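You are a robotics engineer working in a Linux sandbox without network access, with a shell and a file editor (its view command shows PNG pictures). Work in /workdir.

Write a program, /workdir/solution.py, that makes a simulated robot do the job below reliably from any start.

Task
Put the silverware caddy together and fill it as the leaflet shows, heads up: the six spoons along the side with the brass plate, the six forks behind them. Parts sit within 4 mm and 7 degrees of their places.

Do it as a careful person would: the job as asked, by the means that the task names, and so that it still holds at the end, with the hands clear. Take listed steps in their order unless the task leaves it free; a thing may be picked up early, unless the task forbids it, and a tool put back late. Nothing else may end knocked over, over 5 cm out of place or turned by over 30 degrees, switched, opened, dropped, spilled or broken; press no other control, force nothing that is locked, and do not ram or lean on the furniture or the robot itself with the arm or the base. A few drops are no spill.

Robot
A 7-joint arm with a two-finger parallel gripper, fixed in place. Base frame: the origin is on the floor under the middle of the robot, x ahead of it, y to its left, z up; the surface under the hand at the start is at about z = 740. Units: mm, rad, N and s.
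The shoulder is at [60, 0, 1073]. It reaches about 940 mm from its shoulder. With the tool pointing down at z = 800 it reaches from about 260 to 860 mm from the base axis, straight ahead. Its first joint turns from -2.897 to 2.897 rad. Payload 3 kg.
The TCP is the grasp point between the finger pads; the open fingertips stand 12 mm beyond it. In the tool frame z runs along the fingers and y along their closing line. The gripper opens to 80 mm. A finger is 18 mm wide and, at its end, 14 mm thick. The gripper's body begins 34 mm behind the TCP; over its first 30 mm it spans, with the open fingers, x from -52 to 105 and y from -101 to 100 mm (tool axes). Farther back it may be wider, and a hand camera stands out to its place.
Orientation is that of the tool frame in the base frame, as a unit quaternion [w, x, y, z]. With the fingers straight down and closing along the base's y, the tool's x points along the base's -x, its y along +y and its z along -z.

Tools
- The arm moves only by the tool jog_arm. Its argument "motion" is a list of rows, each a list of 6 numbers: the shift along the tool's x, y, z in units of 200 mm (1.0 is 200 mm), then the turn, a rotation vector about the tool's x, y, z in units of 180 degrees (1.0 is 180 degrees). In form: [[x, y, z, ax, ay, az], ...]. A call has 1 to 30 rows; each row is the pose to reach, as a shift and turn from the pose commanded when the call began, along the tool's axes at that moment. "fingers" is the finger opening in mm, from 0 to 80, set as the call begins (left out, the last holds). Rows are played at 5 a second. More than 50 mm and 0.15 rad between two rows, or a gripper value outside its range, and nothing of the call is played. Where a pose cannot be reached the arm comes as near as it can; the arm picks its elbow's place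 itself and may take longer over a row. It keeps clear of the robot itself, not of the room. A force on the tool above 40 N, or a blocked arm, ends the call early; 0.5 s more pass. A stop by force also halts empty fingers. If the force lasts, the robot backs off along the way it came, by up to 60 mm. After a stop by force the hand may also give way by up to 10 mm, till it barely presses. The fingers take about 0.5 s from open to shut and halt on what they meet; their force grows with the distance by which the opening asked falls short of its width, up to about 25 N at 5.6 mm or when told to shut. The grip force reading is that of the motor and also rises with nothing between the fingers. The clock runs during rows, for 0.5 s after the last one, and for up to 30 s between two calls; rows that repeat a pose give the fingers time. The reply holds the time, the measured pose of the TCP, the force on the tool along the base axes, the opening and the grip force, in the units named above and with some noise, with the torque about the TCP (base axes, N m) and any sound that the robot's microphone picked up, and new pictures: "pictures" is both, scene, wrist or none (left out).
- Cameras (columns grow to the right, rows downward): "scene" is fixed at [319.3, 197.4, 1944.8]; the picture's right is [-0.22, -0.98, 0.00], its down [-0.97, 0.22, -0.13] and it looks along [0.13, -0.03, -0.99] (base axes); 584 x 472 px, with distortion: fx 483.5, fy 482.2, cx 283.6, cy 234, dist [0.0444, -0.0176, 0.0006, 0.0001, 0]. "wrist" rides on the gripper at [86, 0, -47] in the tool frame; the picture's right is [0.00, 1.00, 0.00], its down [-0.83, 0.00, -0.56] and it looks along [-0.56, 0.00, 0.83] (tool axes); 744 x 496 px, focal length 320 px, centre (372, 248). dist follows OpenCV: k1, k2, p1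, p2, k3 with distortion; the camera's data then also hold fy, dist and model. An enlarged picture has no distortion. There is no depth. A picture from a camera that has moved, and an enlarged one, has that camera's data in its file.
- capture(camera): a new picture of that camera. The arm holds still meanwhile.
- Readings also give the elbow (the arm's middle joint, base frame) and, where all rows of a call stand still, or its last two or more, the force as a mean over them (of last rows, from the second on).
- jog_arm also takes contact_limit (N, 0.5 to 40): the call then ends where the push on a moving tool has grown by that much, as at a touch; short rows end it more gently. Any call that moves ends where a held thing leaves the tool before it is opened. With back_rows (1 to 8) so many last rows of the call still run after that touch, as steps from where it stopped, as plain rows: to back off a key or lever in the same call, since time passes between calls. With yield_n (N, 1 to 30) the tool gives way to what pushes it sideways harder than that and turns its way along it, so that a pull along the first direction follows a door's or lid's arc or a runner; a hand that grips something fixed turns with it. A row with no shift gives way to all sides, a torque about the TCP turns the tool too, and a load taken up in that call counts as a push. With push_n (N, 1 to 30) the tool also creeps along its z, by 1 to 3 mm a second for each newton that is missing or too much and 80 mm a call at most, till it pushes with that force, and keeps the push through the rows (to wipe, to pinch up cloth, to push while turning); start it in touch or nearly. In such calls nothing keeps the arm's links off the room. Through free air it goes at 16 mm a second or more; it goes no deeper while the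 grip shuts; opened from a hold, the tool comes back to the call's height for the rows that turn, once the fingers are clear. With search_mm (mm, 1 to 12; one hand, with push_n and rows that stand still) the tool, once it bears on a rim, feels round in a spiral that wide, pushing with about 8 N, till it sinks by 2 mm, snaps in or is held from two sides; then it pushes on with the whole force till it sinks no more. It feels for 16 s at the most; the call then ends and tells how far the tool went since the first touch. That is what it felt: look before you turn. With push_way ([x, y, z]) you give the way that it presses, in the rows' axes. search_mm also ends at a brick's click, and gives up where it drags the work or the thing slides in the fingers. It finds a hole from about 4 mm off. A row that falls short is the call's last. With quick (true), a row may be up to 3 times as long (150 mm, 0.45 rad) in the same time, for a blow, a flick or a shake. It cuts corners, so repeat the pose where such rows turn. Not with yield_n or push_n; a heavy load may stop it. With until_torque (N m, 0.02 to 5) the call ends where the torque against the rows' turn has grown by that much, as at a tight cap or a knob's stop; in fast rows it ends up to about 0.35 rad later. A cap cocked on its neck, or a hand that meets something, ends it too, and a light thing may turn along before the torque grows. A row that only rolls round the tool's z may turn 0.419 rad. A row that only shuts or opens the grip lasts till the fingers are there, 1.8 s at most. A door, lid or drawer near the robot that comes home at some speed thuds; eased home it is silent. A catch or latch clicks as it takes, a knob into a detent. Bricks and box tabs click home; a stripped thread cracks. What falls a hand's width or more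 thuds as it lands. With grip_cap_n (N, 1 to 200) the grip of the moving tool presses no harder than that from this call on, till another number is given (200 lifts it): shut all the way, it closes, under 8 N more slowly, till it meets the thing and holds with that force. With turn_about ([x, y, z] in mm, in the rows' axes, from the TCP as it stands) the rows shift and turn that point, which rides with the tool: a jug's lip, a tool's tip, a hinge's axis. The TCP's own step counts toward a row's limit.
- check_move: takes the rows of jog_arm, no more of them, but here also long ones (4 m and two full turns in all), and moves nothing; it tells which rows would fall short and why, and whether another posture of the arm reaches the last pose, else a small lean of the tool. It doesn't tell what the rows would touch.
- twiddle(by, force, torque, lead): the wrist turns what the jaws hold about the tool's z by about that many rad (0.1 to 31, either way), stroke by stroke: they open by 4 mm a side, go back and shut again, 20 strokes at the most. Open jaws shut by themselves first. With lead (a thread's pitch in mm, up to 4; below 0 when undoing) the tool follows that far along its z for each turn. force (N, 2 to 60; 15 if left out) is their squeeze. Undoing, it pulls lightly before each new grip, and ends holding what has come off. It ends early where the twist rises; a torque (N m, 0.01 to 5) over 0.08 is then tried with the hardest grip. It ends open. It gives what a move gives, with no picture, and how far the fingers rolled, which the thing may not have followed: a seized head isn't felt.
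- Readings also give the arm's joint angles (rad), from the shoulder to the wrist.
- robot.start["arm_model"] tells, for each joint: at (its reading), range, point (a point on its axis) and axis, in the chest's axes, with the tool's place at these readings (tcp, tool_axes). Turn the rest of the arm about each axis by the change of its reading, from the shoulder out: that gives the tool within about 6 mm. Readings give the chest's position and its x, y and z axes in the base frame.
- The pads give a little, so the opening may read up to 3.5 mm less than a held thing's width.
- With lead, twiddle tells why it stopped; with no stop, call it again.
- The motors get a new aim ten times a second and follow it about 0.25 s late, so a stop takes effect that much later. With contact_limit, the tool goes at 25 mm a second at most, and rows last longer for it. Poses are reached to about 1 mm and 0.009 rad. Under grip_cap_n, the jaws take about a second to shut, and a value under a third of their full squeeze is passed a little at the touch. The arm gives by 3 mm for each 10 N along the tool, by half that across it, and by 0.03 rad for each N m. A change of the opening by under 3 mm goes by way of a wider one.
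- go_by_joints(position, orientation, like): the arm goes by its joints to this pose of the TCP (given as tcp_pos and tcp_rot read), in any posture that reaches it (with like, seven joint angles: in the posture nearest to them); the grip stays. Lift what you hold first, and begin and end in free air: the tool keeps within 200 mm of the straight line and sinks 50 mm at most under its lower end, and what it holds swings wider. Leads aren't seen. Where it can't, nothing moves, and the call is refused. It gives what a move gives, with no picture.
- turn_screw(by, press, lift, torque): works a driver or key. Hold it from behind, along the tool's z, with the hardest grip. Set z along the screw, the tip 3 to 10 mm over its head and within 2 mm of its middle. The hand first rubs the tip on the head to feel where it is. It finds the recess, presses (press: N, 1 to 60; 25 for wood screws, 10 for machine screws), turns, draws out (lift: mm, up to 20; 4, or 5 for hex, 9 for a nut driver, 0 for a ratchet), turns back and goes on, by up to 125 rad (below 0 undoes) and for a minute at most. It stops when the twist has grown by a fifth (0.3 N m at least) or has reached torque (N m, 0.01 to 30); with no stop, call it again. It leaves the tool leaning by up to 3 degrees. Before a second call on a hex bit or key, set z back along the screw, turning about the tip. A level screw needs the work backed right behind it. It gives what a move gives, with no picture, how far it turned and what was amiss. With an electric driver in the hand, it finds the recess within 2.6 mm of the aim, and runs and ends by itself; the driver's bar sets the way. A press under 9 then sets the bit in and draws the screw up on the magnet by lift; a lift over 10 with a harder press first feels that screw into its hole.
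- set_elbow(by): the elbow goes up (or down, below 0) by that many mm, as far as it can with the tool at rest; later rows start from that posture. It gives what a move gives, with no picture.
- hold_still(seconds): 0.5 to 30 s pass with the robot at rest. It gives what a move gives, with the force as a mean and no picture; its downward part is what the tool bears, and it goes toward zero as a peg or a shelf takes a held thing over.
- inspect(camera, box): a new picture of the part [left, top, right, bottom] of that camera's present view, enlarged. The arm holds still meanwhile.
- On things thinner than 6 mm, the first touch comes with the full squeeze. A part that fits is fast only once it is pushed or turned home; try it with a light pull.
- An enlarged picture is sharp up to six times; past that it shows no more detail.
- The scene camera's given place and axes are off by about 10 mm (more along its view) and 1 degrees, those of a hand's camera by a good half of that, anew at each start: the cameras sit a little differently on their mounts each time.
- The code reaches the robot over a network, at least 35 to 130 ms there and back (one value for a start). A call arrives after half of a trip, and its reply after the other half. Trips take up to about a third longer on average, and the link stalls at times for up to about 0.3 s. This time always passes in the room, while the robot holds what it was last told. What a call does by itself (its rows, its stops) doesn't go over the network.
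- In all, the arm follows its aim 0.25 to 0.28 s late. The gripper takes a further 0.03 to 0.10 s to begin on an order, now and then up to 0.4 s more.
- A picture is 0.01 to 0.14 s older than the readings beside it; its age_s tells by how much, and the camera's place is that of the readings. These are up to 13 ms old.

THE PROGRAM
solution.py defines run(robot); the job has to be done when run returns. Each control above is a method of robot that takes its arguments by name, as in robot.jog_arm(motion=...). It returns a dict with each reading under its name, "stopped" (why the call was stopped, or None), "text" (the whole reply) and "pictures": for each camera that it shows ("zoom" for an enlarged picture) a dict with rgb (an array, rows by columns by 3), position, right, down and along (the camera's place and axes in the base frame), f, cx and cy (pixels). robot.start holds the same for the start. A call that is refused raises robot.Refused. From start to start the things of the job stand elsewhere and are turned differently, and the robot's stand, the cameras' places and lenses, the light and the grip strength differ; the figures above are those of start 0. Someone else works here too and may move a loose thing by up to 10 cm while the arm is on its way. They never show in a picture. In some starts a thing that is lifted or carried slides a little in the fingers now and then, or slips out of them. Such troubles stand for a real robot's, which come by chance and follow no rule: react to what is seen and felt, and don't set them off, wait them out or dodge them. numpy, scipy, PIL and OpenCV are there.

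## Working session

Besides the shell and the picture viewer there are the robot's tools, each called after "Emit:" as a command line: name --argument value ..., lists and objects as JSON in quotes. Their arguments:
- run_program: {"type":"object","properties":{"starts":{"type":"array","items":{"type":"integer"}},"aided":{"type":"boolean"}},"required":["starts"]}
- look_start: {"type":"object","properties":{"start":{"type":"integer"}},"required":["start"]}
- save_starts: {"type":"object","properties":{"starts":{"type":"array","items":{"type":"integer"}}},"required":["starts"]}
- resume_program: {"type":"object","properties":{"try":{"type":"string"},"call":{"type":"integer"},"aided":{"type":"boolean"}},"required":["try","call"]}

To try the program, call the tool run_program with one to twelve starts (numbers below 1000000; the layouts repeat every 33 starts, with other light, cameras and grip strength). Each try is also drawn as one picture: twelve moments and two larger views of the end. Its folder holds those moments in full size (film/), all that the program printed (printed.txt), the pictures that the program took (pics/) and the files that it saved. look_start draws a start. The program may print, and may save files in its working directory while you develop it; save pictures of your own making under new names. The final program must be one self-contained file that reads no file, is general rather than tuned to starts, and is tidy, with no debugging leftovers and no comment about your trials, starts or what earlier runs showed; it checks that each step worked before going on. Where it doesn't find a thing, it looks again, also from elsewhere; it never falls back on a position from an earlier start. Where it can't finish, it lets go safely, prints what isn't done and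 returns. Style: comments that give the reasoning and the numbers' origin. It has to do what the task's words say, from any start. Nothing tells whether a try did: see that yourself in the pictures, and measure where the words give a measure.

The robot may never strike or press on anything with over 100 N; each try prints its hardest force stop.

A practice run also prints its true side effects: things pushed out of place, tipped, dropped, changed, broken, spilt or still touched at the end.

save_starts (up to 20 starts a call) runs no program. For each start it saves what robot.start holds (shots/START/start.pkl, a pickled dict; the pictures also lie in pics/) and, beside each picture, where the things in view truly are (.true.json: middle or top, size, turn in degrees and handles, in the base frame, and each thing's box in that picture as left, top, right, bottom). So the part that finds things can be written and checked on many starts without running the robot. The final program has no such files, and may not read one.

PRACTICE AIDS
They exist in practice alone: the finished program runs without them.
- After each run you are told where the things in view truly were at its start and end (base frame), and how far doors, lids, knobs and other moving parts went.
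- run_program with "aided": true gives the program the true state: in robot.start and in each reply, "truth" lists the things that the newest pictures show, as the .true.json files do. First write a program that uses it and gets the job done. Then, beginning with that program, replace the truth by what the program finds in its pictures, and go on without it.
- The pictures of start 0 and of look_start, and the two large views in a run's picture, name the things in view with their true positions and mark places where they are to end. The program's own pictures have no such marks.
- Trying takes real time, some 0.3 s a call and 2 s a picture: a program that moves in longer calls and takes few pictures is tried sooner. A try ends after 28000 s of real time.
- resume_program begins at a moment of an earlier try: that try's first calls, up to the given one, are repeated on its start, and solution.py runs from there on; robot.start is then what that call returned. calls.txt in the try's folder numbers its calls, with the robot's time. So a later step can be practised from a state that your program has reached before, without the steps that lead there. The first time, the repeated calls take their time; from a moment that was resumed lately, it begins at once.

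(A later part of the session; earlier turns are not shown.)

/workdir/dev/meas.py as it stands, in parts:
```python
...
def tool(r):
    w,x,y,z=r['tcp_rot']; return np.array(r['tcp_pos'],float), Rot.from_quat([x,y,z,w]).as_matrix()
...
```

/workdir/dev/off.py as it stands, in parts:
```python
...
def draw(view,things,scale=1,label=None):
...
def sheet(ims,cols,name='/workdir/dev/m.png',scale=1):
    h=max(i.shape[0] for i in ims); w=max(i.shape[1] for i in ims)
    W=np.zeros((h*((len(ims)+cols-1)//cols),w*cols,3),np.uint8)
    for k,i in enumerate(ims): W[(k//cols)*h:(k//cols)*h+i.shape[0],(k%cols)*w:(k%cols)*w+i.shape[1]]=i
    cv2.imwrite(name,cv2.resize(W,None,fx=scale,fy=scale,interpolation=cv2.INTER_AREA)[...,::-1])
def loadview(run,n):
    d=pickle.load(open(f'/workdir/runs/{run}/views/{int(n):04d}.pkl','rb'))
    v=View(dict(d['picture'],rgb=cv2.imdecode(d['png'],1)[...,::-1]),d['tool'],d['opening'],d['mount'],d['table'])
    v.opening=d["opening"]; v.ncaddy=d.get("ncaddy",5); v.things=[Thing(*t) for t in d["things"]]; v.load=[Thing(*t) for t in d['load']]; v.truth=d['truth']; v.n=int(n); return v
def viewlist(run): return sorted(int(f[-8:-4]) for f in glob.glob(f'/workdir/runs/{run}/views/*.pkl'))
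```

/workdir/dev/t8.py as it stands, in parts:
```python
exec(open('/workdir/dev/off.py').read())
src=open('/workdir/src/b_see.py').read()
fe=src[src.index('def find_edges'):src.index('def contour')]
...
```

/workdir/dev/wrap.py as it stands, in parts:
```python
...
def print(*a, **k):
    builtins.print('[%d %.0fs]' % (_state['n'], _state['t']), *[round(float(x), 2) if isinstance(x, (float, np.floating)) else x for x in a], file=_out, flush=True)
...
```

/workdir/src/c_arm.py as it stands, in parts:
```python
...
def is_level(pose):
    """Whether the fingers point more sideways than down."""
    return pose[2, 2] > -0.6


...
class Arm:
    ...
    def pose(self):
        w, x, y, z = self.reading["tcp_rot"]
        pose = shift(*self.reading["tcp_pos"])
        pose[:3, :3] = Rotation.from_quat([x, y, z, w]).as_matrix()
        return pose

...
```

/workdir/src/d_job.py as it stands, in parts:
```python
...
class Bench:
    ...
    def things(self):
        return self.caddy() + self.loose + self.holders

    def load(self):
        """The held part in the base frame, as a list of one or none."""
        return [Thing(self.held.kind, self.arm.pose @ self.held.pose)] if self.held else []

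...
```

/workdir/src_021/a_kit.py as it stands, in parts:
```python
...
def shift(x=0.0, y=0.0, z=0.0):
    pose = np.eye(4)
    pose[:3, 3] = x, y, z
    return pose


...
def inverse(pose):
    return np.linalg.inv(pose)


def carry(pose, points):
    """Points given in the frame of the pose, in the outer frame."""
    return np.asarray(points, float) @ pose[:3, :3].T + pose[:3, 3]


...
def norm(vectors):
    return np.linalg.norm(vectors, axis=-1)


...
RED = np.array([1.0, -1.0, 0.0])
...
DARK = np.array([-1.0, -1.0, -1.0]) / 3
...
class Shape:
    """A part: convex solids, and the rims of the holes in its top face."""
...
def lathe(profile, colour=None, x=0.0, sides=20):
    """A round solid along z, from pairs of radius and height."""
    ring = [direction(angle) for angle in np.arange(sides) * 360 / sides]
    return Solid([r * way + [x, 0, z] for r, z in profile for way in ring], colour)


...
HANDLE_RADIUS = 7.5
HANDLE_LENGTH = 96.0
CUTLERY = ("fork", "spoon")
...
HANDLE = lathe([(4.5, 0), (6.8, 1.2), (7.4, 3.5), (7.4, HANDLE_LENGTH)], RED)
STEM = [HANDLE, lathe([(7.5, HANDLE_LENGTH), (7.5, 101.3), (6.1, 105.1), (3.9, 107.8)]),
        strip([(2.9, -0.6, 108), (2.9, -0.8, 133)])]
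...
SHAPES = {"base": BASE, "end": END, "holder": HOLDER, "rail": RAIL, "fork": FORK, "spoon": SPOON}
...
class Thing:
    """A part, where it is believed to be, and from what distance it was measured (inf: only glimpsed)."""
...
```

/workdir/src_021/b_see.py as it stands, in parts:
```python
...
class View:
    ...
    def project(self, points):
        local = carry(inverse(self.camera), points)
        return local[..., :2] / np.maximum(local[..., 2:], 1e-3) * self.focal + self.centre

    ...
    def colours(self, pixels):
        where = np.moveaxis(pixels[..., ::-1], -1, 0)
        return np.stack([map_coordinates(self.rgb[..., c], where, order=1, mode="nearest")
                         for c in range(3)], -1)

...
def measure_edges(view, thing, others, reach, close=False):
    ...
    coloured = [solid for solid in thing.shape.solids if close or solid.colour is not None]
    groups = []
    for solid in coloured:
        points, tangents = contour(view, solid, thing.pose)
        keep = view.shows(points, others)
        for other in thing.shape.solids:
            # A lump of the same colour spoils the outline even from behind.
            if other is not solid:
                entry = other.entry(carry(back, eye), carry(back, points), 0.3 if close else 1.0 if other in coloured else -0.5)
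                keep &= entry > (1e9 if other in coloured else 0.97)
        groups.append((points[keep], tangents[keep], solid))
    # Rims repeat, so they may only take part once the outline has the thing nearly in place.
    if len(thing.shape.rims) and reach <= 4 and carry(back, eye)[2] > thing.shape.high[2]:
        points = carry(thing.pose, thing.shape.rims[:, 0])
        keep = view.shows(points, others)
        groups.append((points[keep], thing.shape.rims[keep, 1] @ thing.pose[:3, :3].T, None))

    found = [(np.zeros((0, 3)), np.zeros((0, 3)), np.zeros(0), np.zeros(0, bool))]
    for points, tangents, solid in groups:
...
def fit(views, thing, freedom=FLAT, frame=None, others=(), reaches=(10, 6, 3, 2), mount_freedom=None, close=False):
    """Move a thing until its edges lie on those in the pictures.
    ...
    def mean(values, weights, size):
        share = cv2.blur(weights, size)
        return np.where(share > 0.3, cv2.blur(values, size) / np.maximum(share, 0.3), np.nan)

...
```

View /workdir/dev/m.png

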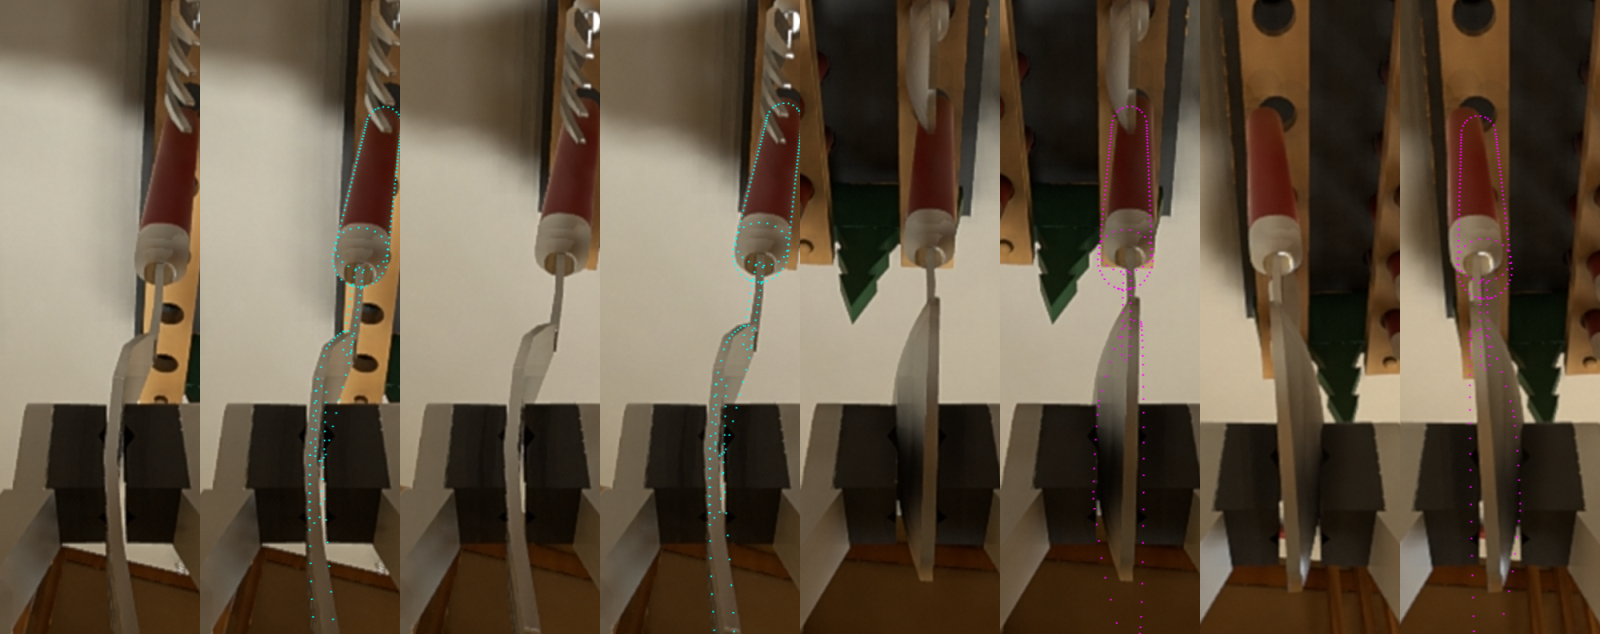

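```bash
cd /workdir; python3 - <<'E'
p='src/b_see.py'; s=open(p).read()
s=s.replace('''                entry = other.entry(carry(back, eye), carry(back, points), 0.3 if close else 1.0 if other in coloured else -0.5)
                keep &= entry > (1e9 if other in coloured else 0.97)
''','''                alike = other.colour is solid.colour
                entry = other.entry(carry(back, eye), carry(back, points), -0.5 if not alike else 0.3 if close else 1.0)
                keep &= entry > (1e9 if alike else 0.97)
''')
open(p,'w').write(s)
E
cat > dev/t19.py <<'E'
exec(open('/workdir/dev/off.py').read())
SHAPES['stem']=Shape(STEM[:2]); SHAPES['stem3']=Shape(STEM)
def tr(v,k,p):
    t=v.truth or []; t=t['things'] if isinstance(t,dict) else t
    L=[(np.array(x['centre']),x['tilt']) for x in t if k in x['name'] and norm(np.array(x['centre'])-p)<25]
    return L[0] if L else (None,None)
R={}
for run in sys.argv[1:]:
  for n in viewlist(run):
    v=loadview(run,n)
    if not v.load or v.load[0].kind not in CUTLERY or is_level(v.tool) or v.load[0].pose[2,2]<.5: continue
    L=v.load[0]; c,tilt=tr(v,L.kind,L.middle)
    if c is None: continue
    o=[]
    for name,kind,fr in (('full',L.kind,(1,.6,4,2,3,.5)),('stem','stem',(1,.6,4,2,3,.0)),('stem3','stem3',(1,.6,4,2,3,.0))):
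        res=[]
        for sl in (0,4,8,12):
            t=Thing(kind,v.tool@shift(z=sl)@inverse(v.tool)@L.pose); sh,cn=fit([v],t,fr,v.tool,v.things[:v.ncaddy],reaches=(6,4,3,2),close=True); res.append((sh-sl/400,sh,cn,t))
        _,sh,cn,t=max(res,key=lambda r:r[0]); t.kind=L.kind
        e=v.tool[:3,:3].T@(t.middle-c); end=v.tool[:3,:3].T@(t.pose-L.pose)[:3,3]
        R.setdefault(name,[]).append([sh,*e]); o.append('%.2f/%3d e %4.1f %4.1f %4.1f end %4.1f %4.1f %4.1f'%(sh,cn,*e,*end))
    print(run[9:],n,L.kind[0],' | '.join(o))
for k,r in R.items(): r=np.array(r); print(k,r.mean(0),r.std(0),r[:,0].min(),abs(r[:,1:]).max(0))
E
python3 dev/t19.py 022_start{0,3,6,11}
```

```text
0 103 f 0.71/133 e  0.7 -0.6  1.0 end  0.6  0.2 -0.6 | 0.80/103 e  0.5 -0.2  3.2 end -0.2  0.4  1.6 | 0.78/118 e  0.4 -0.1  3.4 end -0.2  0.4  1.8
0 130 f 0.63/123 e  2.7 -0.1 -0.6 end  3.0 -0.6 -1.2 | 0.64/ 95 e  5.7 -0.5 -4.8 end 10.0 -2.2 -5.4 | 0.65/110 e  4.6 -0.2 -3.3 end  6.8 -1.8 -3.8
0 155 f 0.68/115 e  2.7 -0.3 -0.8 end  7.0 -0.6 -1.8 | 0.70/ 86 e  5.3 -0.9 -4.8 end 13.1 -1.8 -5.9 | 0.68/100 e  5.2 -0.8 -4.7 end 12.9 -1.9 -5.8
0 180 f 0.67/114 e  2.8 -1.0 -1.2 end  5.9 -0.8 -2.2 | 0.71/ 85 e  5.2 -1.5 -4.2 end 11.6 -1.7 -5.3 | 0.75/100 e  4.5 -1.3 -3.2 end 10.3 -1.5 -4.2
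0 218 f 0.71/119 e  3.6 -0.6 -2.5 end  5.8 -1.2 -3.2 | 0.80/ 87 e  4.2 -0.7 -3.3 end  7.4 -1.7 -4.0 | 0.78/101 e  4.4 -0.6 -3.6 end  7.8 -1.8 -4.2
3 91 f 0.64/136 e -0.9  0.0  2.6 end  0.7  1.0  1.0 | 0.76/108 e -0.9  0.3  2.1 end  0.9  0.5  0.7 | 0.78/123 e -0.8  0.4  1.9 end  1.0  0.2  0.6
3 120 f 0.59/119 e  0.2  0.1  0.6 end  0.7  0.2  0.1 | 0.62/ 88 e  1.9 -0.1 -1.5 end  4.4 -1.1 -1.8 | 0.74/105 e  0.5  0.3 -0.0 end  1.0 -0.7 -0.3
3 145 f 0.60/125 e  2.1 -0.6 -0.6 end  5.6 -0.6 -1.4 | 0.74/ 93 e  4.6 -0.9 -3.4 end 11.6 -1.7 -4.2 | 0.76/106 e  5.6 -1.0 -4.6 end 13.2 -2.2 -5.4
3 174 f 0.68/111 e  3.7  0.2 -2.5 end  6.4 -1.3 -3.1 | 0.68/ 84 e  5.8 -0.3 -5.0 end 12.1 -2.2 -5.7 | 0.75/100 e  5.4 -0.1 -4.5 end 11.0 -2.2 -5.1
3 206 f 0.71/107 e  2.8 -0.3 -1.7 end  9.5 -1.7 -2.2 | 0.66/ 82 e  5.6 -1.0 -5.0 end 16.8 -3.4 -5.6 | 0.73/ 97 e  4.7 -0.6 -3.9 end 14.7 -3.1 -4.5
3 249 f 0.79/112 e  1.4 -0.6  0.4 end  3.0 -0.7 -0.8 | 0.88/ 90 e  1.7 -0.7  0.1 end  3.9 -0.5 -1.1 | 0.83/ 99 e  1.5 -0.5  0.3 end  3.6 -1.0 -0.8
3 283 s 0.73/145 e  0.5  0.1  0.8 end  1.1 -0.6  0.6 | 0.76/108 e  0.6  0.3  0.7 end  1.1 -0.8  0.5 | 0.77/122 e  0.6  0.3  0.7 end  1.0 -0.9  0.4
3 312 s 0.80/134 e  0.1  0.2  0.1 end  1.1 -1.3  0.0 | 0.78/ 97 e  0.1  0.3  0.0 end  0.8 -1.4 -0.1 | 0.79/112 e  0.1  0.3  0.1 end  0.8 -1.4 -0.0
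3 344 s 0.81/130 e  0.9  0.3  0.5 end  1.7 -1.1 -0.1 | 0.79/ 94 e  0.6  0.5  0.7 end  0.7 -1.3  0.1 | 0.79/109 e  0.6  0.5  0.7 end  0.7 -1.3  0.1
3 376 s 0.82/132 e  0.9  0.3  0.1 end  2.1 -1.4  0.2 | 0.82/ 95 e -0.0  0.4  1.0 end -0.2 -1.7  1.1 | 0.82/109 e  0.0  0.4  0.9 end -0.2 -1.7  1.1
3 405 s 0.69/131 e -1.4  0.2 -0.0 end -3.1  2.8  8.0 | 0.54/ 85 e  7.3 -0.6 -7.8 end 15.4  0.4 -0.0 | 0.56/100 e  8.9 -0.5 -9.5 end 18.9 -0.7 -1.9
3 414 s 0.70/129 e  0.8 -0.6  1.5 end  5.1  3.3  7.0 | 0.73/ 91 e  1.8 -0.7 -0.4 end  5.5  2.8  5.1 | 0.70/107 e  1.5 -0.3  0.3 end  4.6  2.8  5.9
3 420 s 0.79/122 e  2.1 -0.4 -1.0 end  6.8  2.1  1.8 | 0.82/ 95 e  0.5 -0.2  1.6 end  2.6  2.0  4.4 | 0.80/108 e  0.7  0.0  1.5 end  2.7  1.7  4.3
6 100 f 0.71/133 e -0.4  0.1  1.4 end  1.2 -0.6  0.6 | 0.75/107 e -0.2  0.1  1.1 end  1.6 -0.8  0.3 | 0.75/123 e  3.4 -0.2 -2.5 end 10.1 -1.5 -3.4
6 127 f 0.66/136 e  1.4 -0.5 -0.3 end  0.9 -1.9 -1.0 | 0.67/107 e  1.3 -0.6 -0.3 end  0.8 -1.9 -1.0 | 0.68/122 e  1.7 -0.4 -0.8 end  1.5 -2.1 -1.4
6 153 f 0.56/135 e  2.8  0.3 -1.5 end  6.2 -1.8 -2.5 | 0.64/107 e  0.2  0.5  0.3 end  0.1 -1.6 -0.5 | 0.64/122 e  0.3  0.5  0.2 end  0.1 -1.7 -0.7
6 186 f 0.52/137 e -0.1 -1.4  0.0 end  1.0 -1.2 -0.9 | 0.67/107 e -0.2 -0.5  0.5 end  0.8 -1.5 -0.2 | 0.67/122 e -0.0 -0.4  0.3 end  1.0 -1.6 -0.4
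6 217 f 0.52/137 e  0.5 -1.1  2.5 end -1.4 -0.5  1.8 | 0.62/107 e  1.1 -0.8 -0.6 end -0.2 -1.6 -1.0 | 0.61/121 e  1.1 -0.6  0.7 end -0.6 -1.4  0.4
6 255 f 0.55/135 e -0.7  0.3  4.7 end -0.2 -0.7  3.5 | 0.74/107 e -0.1 -0.0  1.2 end  1.1 -1.4  0.2 | 0.67/121 e  0.1  0.2  2.0 end  1.0 -1.3  0.9
6 281 s 0.69/130 e -0.6  0.1  0.9 end  1.4 -2.0  0.1 | 0.79/108 e -0.8  0.1  1.1 end  1.0 -3.7  0.4 | 0.78/121 e -0.7  0.1  1.0 end  1.2 -3.8  0.3
6 308 s 0.71/130 e  0.7 -0.8  0.4 end -0.1 -2.8 -1.3 | 0.66/108 e  0.7 -0.7  0.3 end -0.3 -3.7 -1.4 | 0.68/123 e  5.0 -0.6 -3.2 end 10.4 -0.9 -5.2
6 337 s 0.70/142 e  0.1 -0.0  0.5 end -0.2 -2.0 -0.3 | 0.69/108 e  0.2 -0.1  0.0 end  0.0 -1.9 -0.8 | 0.66/122 e -0.3  0.3  3.3 end -1.2 -2.0  2.5
6 366 s 0.66/145 e -1.5  0.3  4.8 end -1.3 -1.8  4.0 | 0.71/108 e -0.7  0.1  0.9 end  0.3 -1.9  0.1 | 0.66/122 e -1.1  0.4  3.9 end -0.8 -1.8  3.1
6 395 s 0.75/144 e -0.5  0.4  1.4 end  1.6 -2.2 -0.0 | 0.76/108 e -0.9  0.4  2.3 end  1.2 -2.2  0.9 | 0.75/122 e -1.2  0.7  5.5 end  0.0 -2.2  4.1
11 89 f 0.65/141 e -0.7 -0.1  1.2 end  1.1  1.3  1.5 | 0.74/108 e -0.8  0.1  0.8 end  1.2  1.2  1.2 | 0.72/123 e -1.0 -0.4  3.1 end  0.4  0.9  3.4
11 119 f 0.69/133 e  0.1  0.4  1.3 end  0.1  0.5  1.0 | 0.69/107 e -0.1  0.7  1.4 end  0.1  0.2  1.0 | 0.75/122 e -0.6  0.4  3.1 end -0.7 -0.2  2.7
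11 148 f 0.61/137 e  1.2  0.2  0.7 end  0.7  1.0 -0.4 | 0.71/108 e  1.5  0.3 -0.3 end  1.1  1.3 -1.3 | 0.68/123 e  1.6  0.2 -0.5 end  1.2  1.4 -1.5
11 176 f 0.59/136 e  0.3  0.5  0.2 end  1.2  0.9 -0.2 | 0.79/108 e  0.3  0.2 -0.1 end  1.3  1.0 -0.4 | 0.68/123 e  0.1  0.3  0.6 end  1.0  0.9  0.2
11 209 f 0.54/136 e  0.1  0.5  0.8 end  0.3  1.0  0.4 | 0.67/108 e  1.2  0.5 -1.5 end  2.1  1.7 -1.7 | 0.69/123 e  0.7  0.3 -0.8 end  1.2  1.4 -1.0
11 237 s 0.74/140 e -0.3  0.4  1.3 end -0.0  3.3  0.7 | 0.74/108 e -0.2 -0.0  1.0 end -0.1  3.8  0.4 | 0.75/122 e -0.4 -0.0  3.2 end -0.7  3.7  2.7
11 271 s 0.64/140 e  0.8  1.1 -0.1 end  0.5  2.6 -0.0 | 0.60/108 e  0.6  0.9  1.7 end -0.1  2.9  1.8 | 0.56/121 e  0.6  0.8  1.7 end -0.2  2.9  1.9
11 304 s 0.76/141 e  0.7  0.4  0.6 end  1.0  3.3 -0.2 | 0.73/108 e  0.8  0.2  0.4 end  1.1  3.9 -0.4 | 0.64/123 e  0.8  0.2  0.4 end  1.2  3.8 -0.3
11 342 s 0.76/138 e  0.7  0.7 -0.0 end  5.1 -7.5  6.6 | 0.69/108 e  0.6  1.3 -10.5 end  5.8 -6.1 -3.8 | 0.66/122 e  0.5  1.1 -8.1 end  5.0 -6.3 -1.4
11 371 s 0.70/141 e  0.3  0.9  0.0 end  0.7  3.0 -0.4 | 0.69/108 e  0.6  0.7 -0.5 end  1.7  3.9 -1.0 | 0.70/124 e  2.6  0.7 -2.1 end  6.7  4.2 -2.6
11 448 f 0.74/141 e  1.2  0.3  0.3 end  0.8  1.3 -0.2 | 0.67/108 e  1.9  0.5 -1.2 end  2.6  1.9 -1.7 | 0.68/123 e  1.9  0.5 -1.2 end  2.6  1.9 -1.8
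full [ 0.68  0.79 -0.01  0.45] [0.08 1.3  0.53 1.49] 0.5182481751824818 [3.66 1.36 4.82]
stem [ 0.72  1.45 -0.07 -0.82] [0.07 2.18 0.59 2.84] 0.5411764705882353 [ 7.28  1.53 10.45]
stem3 [ 0.71  1.59  0.01 -0.45] [0.06 2.32 0.52 3.15] 0.56 [8.89 1.26 9.49]
```

```bash
cd /workdir; cat > dev/t19.py <<'E'
exec(open('/workdir/dev/off.py').read())
FER=[(7.5, HANDLE_LENGTH), (7.5, 101.3), (6.1, 105.1), (3.9, 107.8)]
SHAPES['A']=Shape([HANDLE,lathe(FER,np.array([-RED,DARK,-DARK]))]); SHAPES['B']=Shape([HANDLE,lathe(FER,-RED)])
SHAPES['C']=Shape([lathe([(4.5, 0), (6.8, 1.2), (7.4, 3.5), (7.4, HANDLE_LENGTH)], np.array([RED,DARK/2])),lathe(FER,np.array([-RED,DARK,-DARK]))])
def tr(v,k,p):
    t=v.truth or []; t=t['things'] if isinstance(t,dict) else t
    L=[(np.array(x['centre']),x['tilt']) for x in t if k in x['name'] and norm(np.array(x['centre'])-p)<25]
    return L[0] if L else (None,None)
R={}
for run in sys.argv[1:]:
  for n in viewlist(run):
    v=loadview(run,n)
    if not v.load or v.load[0].kind not in CUTLERY or is_level(v.tool) or v.load[0].pose[2,2]<.5: continue
    L=v.load[0]; c,tilt=tr(v,L.kind,L.middle)
    if c is None: continue
    o=[]
    for name in 'ABC':
        res=[]
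        for sl in (0,4,8,12):
            t=Thing(name,v.tool@shift(z=sl)@inverse(v.tool)@L.pose); sh,cn=fit([v],t,(.7,.5,4,2,3,0),v.tool,v.things[:v.ncaddy],reaches=(10,6,4,3,2)); res.append((sh-sl/400,sh,cn,t))
        _,sh,cn,t=max(res,key=lambda r:r[0]); t.kind=L.kind
        e=v.tool[:3,:3].T@(t.middle-c); end=v.tool[:3,:3].T@(t.pose-L.pose)[:3,3]
        R.setdefault(name,[]).append([sh,*e]); o.append('%.2f/%3d e %4.1f %4.1f %4.1f end %4.1f %4.1f %4.1f'%(sh,cn,*e,*end))
    if max(abs(np.array(R[k][-1][1:])).max() for k in R)>2.5: print(run[9:],n,L.kind[0],' | '.join(o))
for k,r in R.items(): r=np.array(r); print(k,r.mean(0),r.std(0),r[:,0].min(),abs(r[:,1:]).max(0))
E
python3 dev/t19.py 022_start{0,3,6,11}
```

```text
0 103 f 0.79/103 e  0.4 -0.5  1.3 end  0.4  0.2 -0.3 | 0.73/103 e  0.2 -0.2  3.6 end -0.4  0.7  2.0 | 0.84/103 e  0.5 -0.5  1.2 end  0.4  0.2 -0.4
0 130 f 0.70/ 94 e -0.3  0.4  1.9 end -3.8 -0.4  1.3 | 0.63/ 93 e -0.5  0.6  4.4 end -4.1  0.2  3.7 | 0.73/ 94 e -0.4  0.4  2.0 end -3.9 -0.4  1.4
0 155 f 0.73/ 83 e  0.3  0.3  2.6 end  1.7  1.3  1.4 | 0.65/ 85 e -0.9  0.5  5.0 end -0.7  1.5  3.7 | 0.76/ 85 e  0.1  0.2  1.8 end  1.2  1.0  0.5
0 180 f 0.71/ 89 e -1.1 -0.6  2.8 end -2.3  0.7  1.6 | 0.68/ 93 e -1.1 -0.2  5.2 end -1.9  1.4  4.0 | 0.77/ 91 e -0.8 -0.6  2.3 end -1.6  0.7  1.1
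0 218 f 0.74/ 89 e -0.8 -0.1  2.1 end -4.0 -0.1  1.2 | 0.62/ 88 e -0.4  0.1  4.1 end -3.4  0.5  3.2 | 0.73/ 89 e -0.8 -0.1  2.3 end -4.2 -0.1  1.5
3 91 f 0.79/104 e -1.7  0.8  5.8 end -0.6  1.5  4.3 | 0.70/104 e -1.3  0.7  5.0 end -0.2  1.4  3.5 | 0.81/108 e -1.1  0.4  2.3 end  0.6  0.9  0.9
3 120 f 0.70/ 92 e -1.4  0.4  2.0 end -2.5  0.1  1.6 | 0.60/ 90 e -0.6  0.7  3.6 end -0.7  0.8  3.1 | 0.79/ 92 e -0.7  0.4  1.2 end -1.0  0.2  0.8
3 145 f 0.76/ 93 e -1.1 -0.0  2.4 end -1.5  0.3  1.6 | 0.66/ 91 e -1.1  0.3  5.1 end -1.6  1.0  4.3 | 0.84/ 92 e -1.7  0.1  2.8 end -2.2  0.3  2.0
3 174 f 0.73/ 92 e -0.7  0.8  1.7 end -2.7  0.3  1.0 | 0.66/ 96 e  0.1  1.0  3.2 end -0.8  1.0  2.4 | 0.82/ 91 e -0.2  0.7  1.1 end -1.4  0.4  0.4
3 206 f 0.68/ 82 e -3.6  0.3  5.4 end -3.7  0.4  4.8 | 0.57/ 79 e -3.1  0.6  7.4 end -2.7  1.1  6.7 | 0.71/ 82 e -3.1  0.2  4.8 end -4.0  0.3  4.2
3 249 f 0.80/ 90 e -0.5 -0.4  2.5 end -2.1  0.1  1.2 | 0.67/ 91 e -0.2 -0.3  4.2 end -1.1  0.7  2.9 | 0.89/ 96 e -0.7 -0.4  2.7 end -1.8  0.2  1.4
3 283 s 0.77/108 e  0.3  0.2  1.1 end  0.9 -0.8  0.9 | 0.71/104 e -0.4  0.2  4.8 end -0.4 -0.6  4.5 | 0.81/108 e  0.3  0.2  1.1 end  0.9 -0.8  0.9
3 312 s 0.79/ 97 e -0.0  0.3  0.3 end  0.7 -1.4  0.2 | 0.67/ 97 e -0.2  0.4  2.7 end  0.2 -1.2  2.6 | 0.78/ 97 e -0.0  0.3  0.3 end  0.7 -1.4  0.2
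3 344 s 0.76/ 94 e  0.6  0.5  0.8 end  0.7 -1.3  0.2 | 0.70/ 90 e -0.5  0.5  5.0 end -1.1 -1.1  4.4 | 0.76/ 94 e  0.6  0.5  0.8 end  0.7 -1.3  0.2
3 376 s 0.80/ 94 e  0.0  0.4  1.0 end  0.1 -1.6  1.1 | 0.69/ 89 e -0.1  0.4  3.6 end -0.2 -1.5  3.7 | 0.80/ 95 e -0.3  0.4  1.4 end -0.7 -1.6  1.5
3 405 s 0.71/ 94 e -1.1  0.6  1.6 end -2.8  2.8  9.6 | 0.71/ 93 e -1.6  0.8  5.4 end -3.5  3.1 13.5 | 0.73/ 94 e -1.1  0.6  1.5 end -2.6  2.8  9.5
3 414 s 0.82/ 89 e  8.4 -0.1 -7.8 end 22.7  5.8 -3.1 | 0.64/ 89 e  9.0 -0.1 -9.3 end 24.1  5.5 -4.6 | 0.81/ 89 e  8.6 -0.1 -8.0 end 23.3  5.7 -3.3
3 420 s 0.82/ 95 e -0.1 -0.1  2.8 end  2.5  2.2  5.6 | 0.73/ 95 e -0.0 -0.1  2.7 end  2.6  2.2  5.5 | 0.82/ 95 e -0.1 -0.1  2.8 end  2.5  2.2  5.6
6 100 f 0.79/107 e -0.3  0.0  1.2 end  1.4 -0.5  0.3 | 0.62/107 e -0.8  0.3  4.2 end  0.0  0.6  3.1 | 0.72/108 e  3.5 -0.4 -2.7 end 10.2 -1.5 -3.6
6 127 f 0.66/107 e  0.8 -0.4  0.4 end -0.1 -0.5 -0.6 | 0.54/107 e  0.4 -0.1  3.2 end -1.2 -0.1  2.2 | 0.72/107 e  0.9 -0.4  0.3 end -0.0 -0.5 -0.7
6 153 f 0.65/107 e -1.5  1.0  5.6 end -2.9  0.4  4.5 | 0.60/107 e -0.9  0.8  4.2 end -2.1  0.2  3.0 | 0.65/107 e -0.3  0.6  1.0 end -0.9 -0.3 -0.1
6 186 f 0.69/107 e -0.6 -0.4  1.1 end  0.2 -0.5  0.2 | 0.64/107 e -1.0 -0.1  4.3 end -1.1  0.1  3.4 | 0.71/107 e -0.5 -0.4  0.9 end  0.3 -0.5  0.0
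6 217 f 0.63/107 e -0.3 -0.2  3.9 end -2.6  0.4  3.3 | 0.55/107 e  0.3 -0.3  2.9 end -2.0  0.3  2.3 | 0.66/107 e -0.4 -0.2  4.2 end -2.8  0.5  3.6
6 255 f 0.62/107 e -0.5  0.2  1.8 end  0.2 -0.0  0.5 | 0.58/103 e -1.7  0.7  7.0 end -2.0  0.9  5.7 | 0.68/107 e -0.6  0.2  2.1 end  0.1 -0.1  0.8
6 281 s 0.81/108 e -1.5  0.1  1.9 end -0.4 -3.0  1.1 | 0.68/108 e -1.7  0.0  5.3 end -1.0 -2.7  4.5 | 0.80/108 e -1.0  0.1  1.4 end  0.7 -2.7  0.6
6 308 s 0.62/108 e -0.3 -0.9  3.8 end -1.7 -3.2  2.1 | 0.55/108 e -0.0 -0.8  3.5 end -1.5 -3.2  1.8 | 0.65/108 e -0.3 -0.8  3.8 end -1.7 -3.1  2.0
6 337 s 0.67/104 e -2.5  0.2 15.5 end -5.8 -1.8 14.6 | 0.60/104 e -2.1  0.2 13.1 end -5.0 -1.9 12.3 | 0.66/104 e -2.4  0.2 15.5 end -5.8 -1.8 14.6
6 366 s 0.68/104 e -2.9  0.5 14.7 end -4.8 -1.6 13.9 | 0.59/108 e -1.2  0.3  4.2 end -1.1 -1.9  3.4 | 0.67/104 e -3.0  0.5 15.4 end -5.0 -1.5 14.6
6 395 s 0.67/108 e -0.8  0.4  2.3 end  1.2 -2.2  0.9 | 0.67/108 e -1.3  0.6  5.8 end -0.1 -2.1  4.5 | 0.66/108 e -0.8  0.4  2.3 end  1.2 -2.2  0.9
11 89 f 0.75/107 e -0.9  0.0  1.0 end  0.8  0.7  1.2 | 0.70/107 e -1.3 -0.4  4.0 end -0.3  0.1  4.2 | 0.78/107 e -0.9  0.0  1.0 end  0.9  0.7  1.2
11 119 f 0.71/107 e -0.7  0.1  3.3 end -1.3 -1.0  2.8 | 0.64/107 e -0.8  0.1  3.7 end -1.5 -1.1  3.2 | 0.72/107 e -0.7  0.2  3.2 end -1.3 -1.0  2.7
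11 148 f 0.64/107 e  0.7 -0.1  0.7 end -0.2 -0.1 -0.5 | 0.64/107 e -0.1 -0.5  4.6 end -1.6 -0.7  3.2 | 0.64/107 e  0.6 -0.1  0.8 end -0.2 -0.1 -0.5
11 176 f 0.67/108 e  0.0 -0.0  0.0 end  0.8  0.2 -0.4 | 0.64/107 e -0.5 -0.3  3.6 end -0.5 -0.4  3.1 | 0.69/108 e  0.0 -0.0  0.0 end  0.8  0.2 -0.4
11 209 f 0.67/107 e -0.4  0.0  0.8 end -0.5  0.1  0.3 | 0.68/107 e -0.6 -0.2  3.8 end -1.5 -0.4  3.3 | 0.64/107 e -0.4  0.0  0.7 end -0.4  0.0  0.3
11 237 s 0.73/108 e -0.5 -0.0  1.3 end -0.8  3.5  0.7 | 0.68/108 e -0.8 -0.0  4.3 end -1.8  3.4  3.8 | 0.77/108 e -0.5  0.0  1.3 end -0.8  3.5  0.7
11 271 s 0.70/108 e -0.1  0.9  3.0 end -1.2  2.5  3.2 | 0.66/108 e -0.3  0.8  3.5 end -1.5  2.5  3.6 | 0.71/108 e -0.2  0.8  3.1 end -1.2  2.5  3.2
11 304 s 0.61/108 e  0.1  0.3  1.2 end -0.1  3.6  0.4 | 0.56/108 e -0.2  0.2  4.4 end -1.1  3.5  3.6 | 0.61/108 e  0.1  0.3  1.2 end -0.1  3.6  0.4
11 371 s 0.68/108 e -0.4  0.8  0.9 end -0.1  3.3  0.5 | 0.62/104 e -1.3  0.8  5.4 end -1.9  3.0  4.9 | 0.73/104 e -2.3  0.5 12.7 end -4.3  2.5 12.2
11 448 f 0.67/107 e  0.5  0.1  0.4 end -0.0  0.2 -0.4 | 0.67/107 e -0.5 -0.3  5.0 end -1.9 -0.5  4.2 | 0.68/107 e  0.5  0.1  0.4 end -0.0  0.2 -0.4
A [ 0.72 -0.4   0.17  2.42] [0.06 1.68 0.42 3.56] 0.6111111111111112 [ 8.36  0.95 15.46]
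B [ 0.65 -0.52  0.21  4.18] [0.05 1.68 0.44 2.78] 0.5420560747663551 [ 9.02  0.98 13.12]
C [ 0.74 -0.27  0.13  2.38] [0.07 1.8  0.38 4.  ] 0.6111111111111112 [ 8.59  0.87 15.53]
```

```bash
cd /workdir; cat > dev/t18.py <<'E'
exec(open('/workdir/dev/off.py').read())
ims=[]
for a in sys.argv[1:]:
    run,n=a.split(':'); v=loadview(run,n); L=v.load[0]
    c=v.project(carry(L.pose,[0,0,80])); x,y=(c*4).astype(int)
    for th in ([],v.load):
        im=draw(v,th,4); ims.append(im[y-250:y+300,x-110:x+110])
sheet(ims,8,scale=0.9)
E
python3 dev/t18.py 022_start3:344 022_start3:91 022_start6:337 022_start11:371 022_start11:176 022_start0:155 022_start3:414 022_start6:100
```

```text
(no output)
```

View /workdir/dev/m.png

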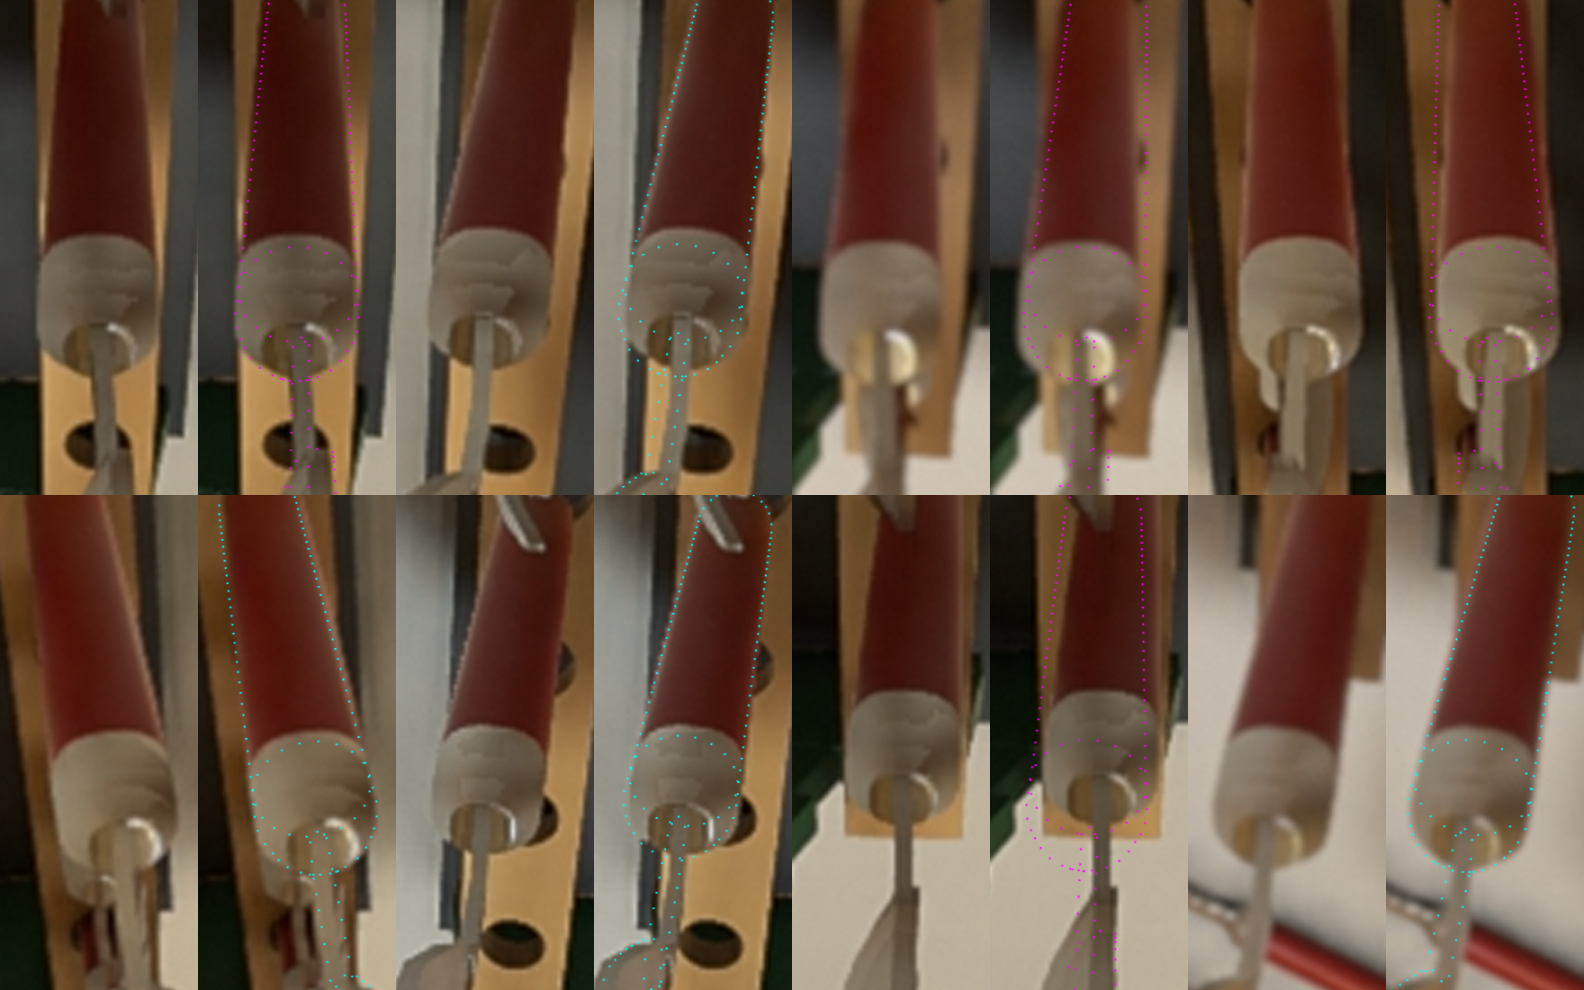

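```bash
cd /workdir; cat > dev/t20.py <<'E'
exec(open('/workdir/dev/off.py').read())
# rectify the hanging handle onto the plane through its axis, averaged over the views
acc=[];acc2=[]
for run in sys.argv[1:]:
  for n in viewlist(run):
    v=loadview(run,n)
    if v.load or abs(v.opening-24)>2 or v.tool[2,3]>830: continue
    t=min([t for t in v.things if t.kind in CUTLERY],key=lambda t:norm(carry(t.pose,[0,0,90])-v.tool[:3,3]))
    s=Thing(t.kind,t.pose); sh,c=fit([v],s,(1.5,1.5,0,0,0,.5),reaches=(6,4,3,2),close=True)
    if sh<.7: continue
    zs=np.arange(80,110,.1); col=v.colours(v.project(carry(s.pose,[(0,-7.4,z) for z in zs]))); r=col[:,0]-col[:,1]
    k=np.argmax(r<(r[:30].mean()+r[200:230].mean())/2); acc.append(zs[k])
print(np.array(acc).round(1),np.median(acc))
E
python3 dev/t20.py 022_start{0,3,6,11}; python3 - <<'E'
exec(open('/workdir/dev/off.py').read())
ims=[]
for run,n in (('022_start3',79),('022_start3',267),('022_start0',87)):
    v=loadview(run,n); L=v.load[0]; c=v.project(carry(L.pose,[0,0,80])); x,y=(c*3).astype(int)
    for th in ([],v.load): ims.append(draw(v,th,3)[y-400:y+300,x-130:x+130])
sheet(ims,6,scale=1)
E
```

```text
[93.7 93.9 93.7 94.  93.6 93.6 93.5 93.7 94.  93.9 93.6 94.  94.4 94.3 93.1 93.3 93.1 93.2 93.3 92.9 93.1 93.4 93.4 93.5 93.3 93.8 92.9 93.3 93.8 94.  94.  93.7 93.9
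 93.7] 93.64999999999922
```

View /workdir/dev/m.png

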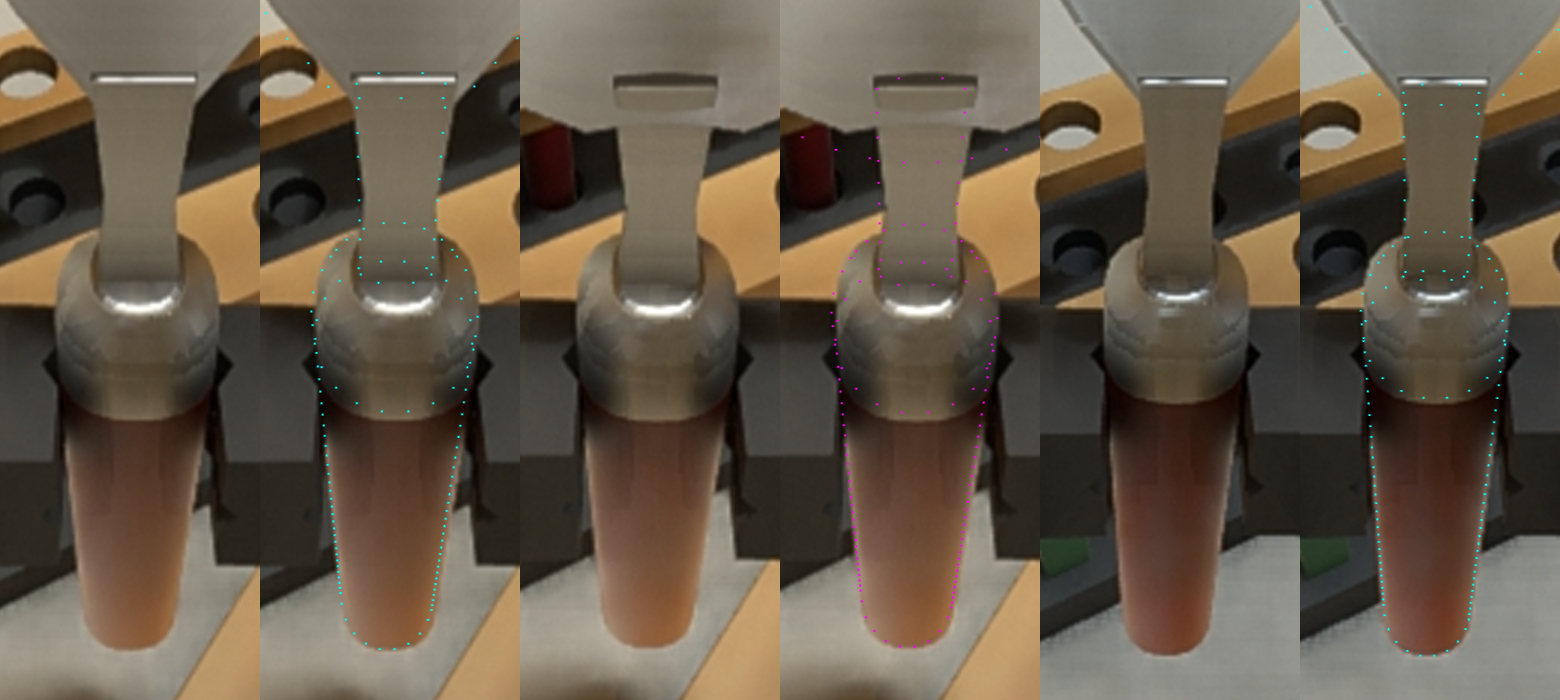

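```bash
cd /workdir; sed -i 's/^HANDLE_LENGTH = 96.0/HANDLE_LENGTH = 94.0/' src/a_kit.py; python3 dev/t19.py 022_start{0,3,6,11}
```

```text
0 130 f 0.76/ 96 e -0.2  0.4  1.9 end -3.6 -0.3  1.3 | 0.66/ 96 e -0.4  0.4  2.6 end -4.0 -0.2  2.0 | 0.81/ 96 e -0.8  0.5  3.2 end -4.5 -0.1  2.5
0 180 f 0.80/ 92 e -1.2 -0.5  3.4 end -2.3  0.9  2.2 | 0.67/ 91 e -1.4 -0.4  3.8 end -2.6  0.9  2.6 | 0.82/ 89 e -1.1 -0.5  2.9 end -2.4  0.6  1.8
0 218 f 0.83/ 90 e -0.3 -0.0  1.8 end -2.8  0.1  1.0 | 0.63/ 91 e -0.9 -0.1  3.0 end -4.4  0.0  2.1 | 0.83/ 90 e  0.0 -0.1  1.3 end -2.2  0.0  0.5
3 91 f 0.81/110 e -1.1  0.4  2.5 end  0.6  0.9  1.0 | 0.68/110 e -1.1  0.4  3.0 end  0.4  1.0  1.5 | 0.85/110 e -1.0  0.4  2.4 end  0.7  0.9  0.9
3 120 f 0.80/ 93 e -0.3  0.4  0.9 end -0.1  0.3  0.5 | 0.62/ 94 e -1.5  0.5  3.1 end -2.6  0.4  2.7 | 0.86/ 93 e -0.2  0.4  0.8 end  0.1  0.3  0.3
3 145 f 0.82/ 98 e -0.9  0.0  2.4 end -1.0  0.3  1.6 | 0.69/ 93 e -1.6  0.2  4.3 end -2.3  0.7  3.4 | 0.86/ 98 e -0.8  0.0  2.2 end -0.8  0.3  1.4
3 206 f 0.73/ 83 e -3.3  0.3  5.5 end -3.1  0.6  4.8 | 0.59/ 82 e -3.2  0.4  5.8 end -2.9  0.6  5.1 | 0.74/ 82 e -2.6  0.2  4.6 end -2.5  0.4  3.9
3 249 f 0.88/ 98 e  0.3 -0.5  1.5 end -0.2  0.2  0.3 | 0.68/ 93 e -0.8 -0.5  3.2 end -2.4  0.3  1.9 | 0.94/ 98 e  0.3 -0.5  1.6 end  0.0  0.2  0.3
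3 376 s 0.86/ 95 e  0.6  0.4  0.4 end  1.4 -1.5  0.5 | 0.69/ 93 e -0.7  0.4  2.8 end -1.2 -1.6  2.9 | 0.86/ 95 e  0.6  0.4  0.4 end  1.4 -1.5  0.5
3 414 s 0.77/ 91 e  8.8 -0.3 -11.3 end 23.6  5.2 -6.6 | 0.62/ 91 e  8.7 -0.2 -10.8 end 22.8  5.2 -6.0 | 0.76/ 91 e  8.8 -0.3 -11.3 end 23.6  5.2 -6.6
6 255 f 0.70/109 e -0.4  0.2  1.9 end  0.3 -0.0  0.6 | 0.55/109 e -0.9  0.4  3.5 end -0.6  0.3  2.2 | 0.72/109 e -0.5  0.2  2.2 end  0.2 -0.0  0.9
6 281 s 0.86/110 e -0.9  0.1  1.5 end  0.7 -2.8  0.7 | 0.65/110 e -1.3  0.0  2.8 end  0.1 -2.6  2.0 | 0.93/110 e -1.0  0.1  1.6 end  0.4 -2.8  0.8
6 308 s 0.65/110 e  0.7 -0.7  0.2 end -0.2 -3.6 -1.5 | 0.57/106 e -2.0 -0.6 14.3 end -5.5 -2.3 12.5 | 0.67/110 e  0.7 -0.7  0.2 end -0.1 -3.6 -1.5
6 337 s 0.72/106 e -2.4  0.2 15.4 end -5.7 -1.8 14.5 | 0.59/106 e -2.3  0.3 13.8 end -5.2 -1.8 12.9 | 0.71/106 e -2.5  0.2 15.6 end -5.8 -1.8 14.7
6 395 s 0.78/110 e -0.8  0.5  2.5 end  1.2 -2.2  1.1 | 0.64/110 e -1.1  0.5  3.5 end  0.7 -2.2  2.1 | 0.77/110 e -0.8  0.5  2.5 end  1.2 -2.2  1.1
11 119 f 0.75/105 e -2.3 -0.8 11.7 end -4.5 -2.5 11.1 | 0.61/109 e -0.5  0.3  1.5 end -0.7 -0.7  1.0 | 0.75/105 e -2.2 -0.7 11.0 end -4.3 -2.3 10.4
11 271 s 0.75/106 e -1.9  0.5 13.0 end -4.8  1.9 13.1 | 0.65/110 e -0.0  0.8  1.3 end -0.8  2.6  1.5 | 0.75/106 e -1.9  0.5 13.0 end -4.8  1.9 13.1
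11 342 s 0.81/106 e -1.4  0.8  2.4 end  0.6 -6.1  9.2 | 0.77/106 e -1.5  0.9  2.9 end  0.5 -6.1  9.7 | 0.80/106 e -1.4  0.8  2.5 end  0.6 -6.1  9.3
A [ 0.78 -0.18  0.09  1.94] [0.06 1.7  0.4  3.95] 0.6422018348623854 [ 8.77  0.84 15.4 ]
B [ 0.64 -0.4   0.15  2.45] [0.05 1.66 0.39 3.51] 0.5321100917431193 [ 8.7   0.91 14.27]
C [ 0.79 -0.13  0.09  1.88] [0.07 1.67 0.4  3.92] 0.6238532110091743 [ 8.77  0.8  15.56]
```

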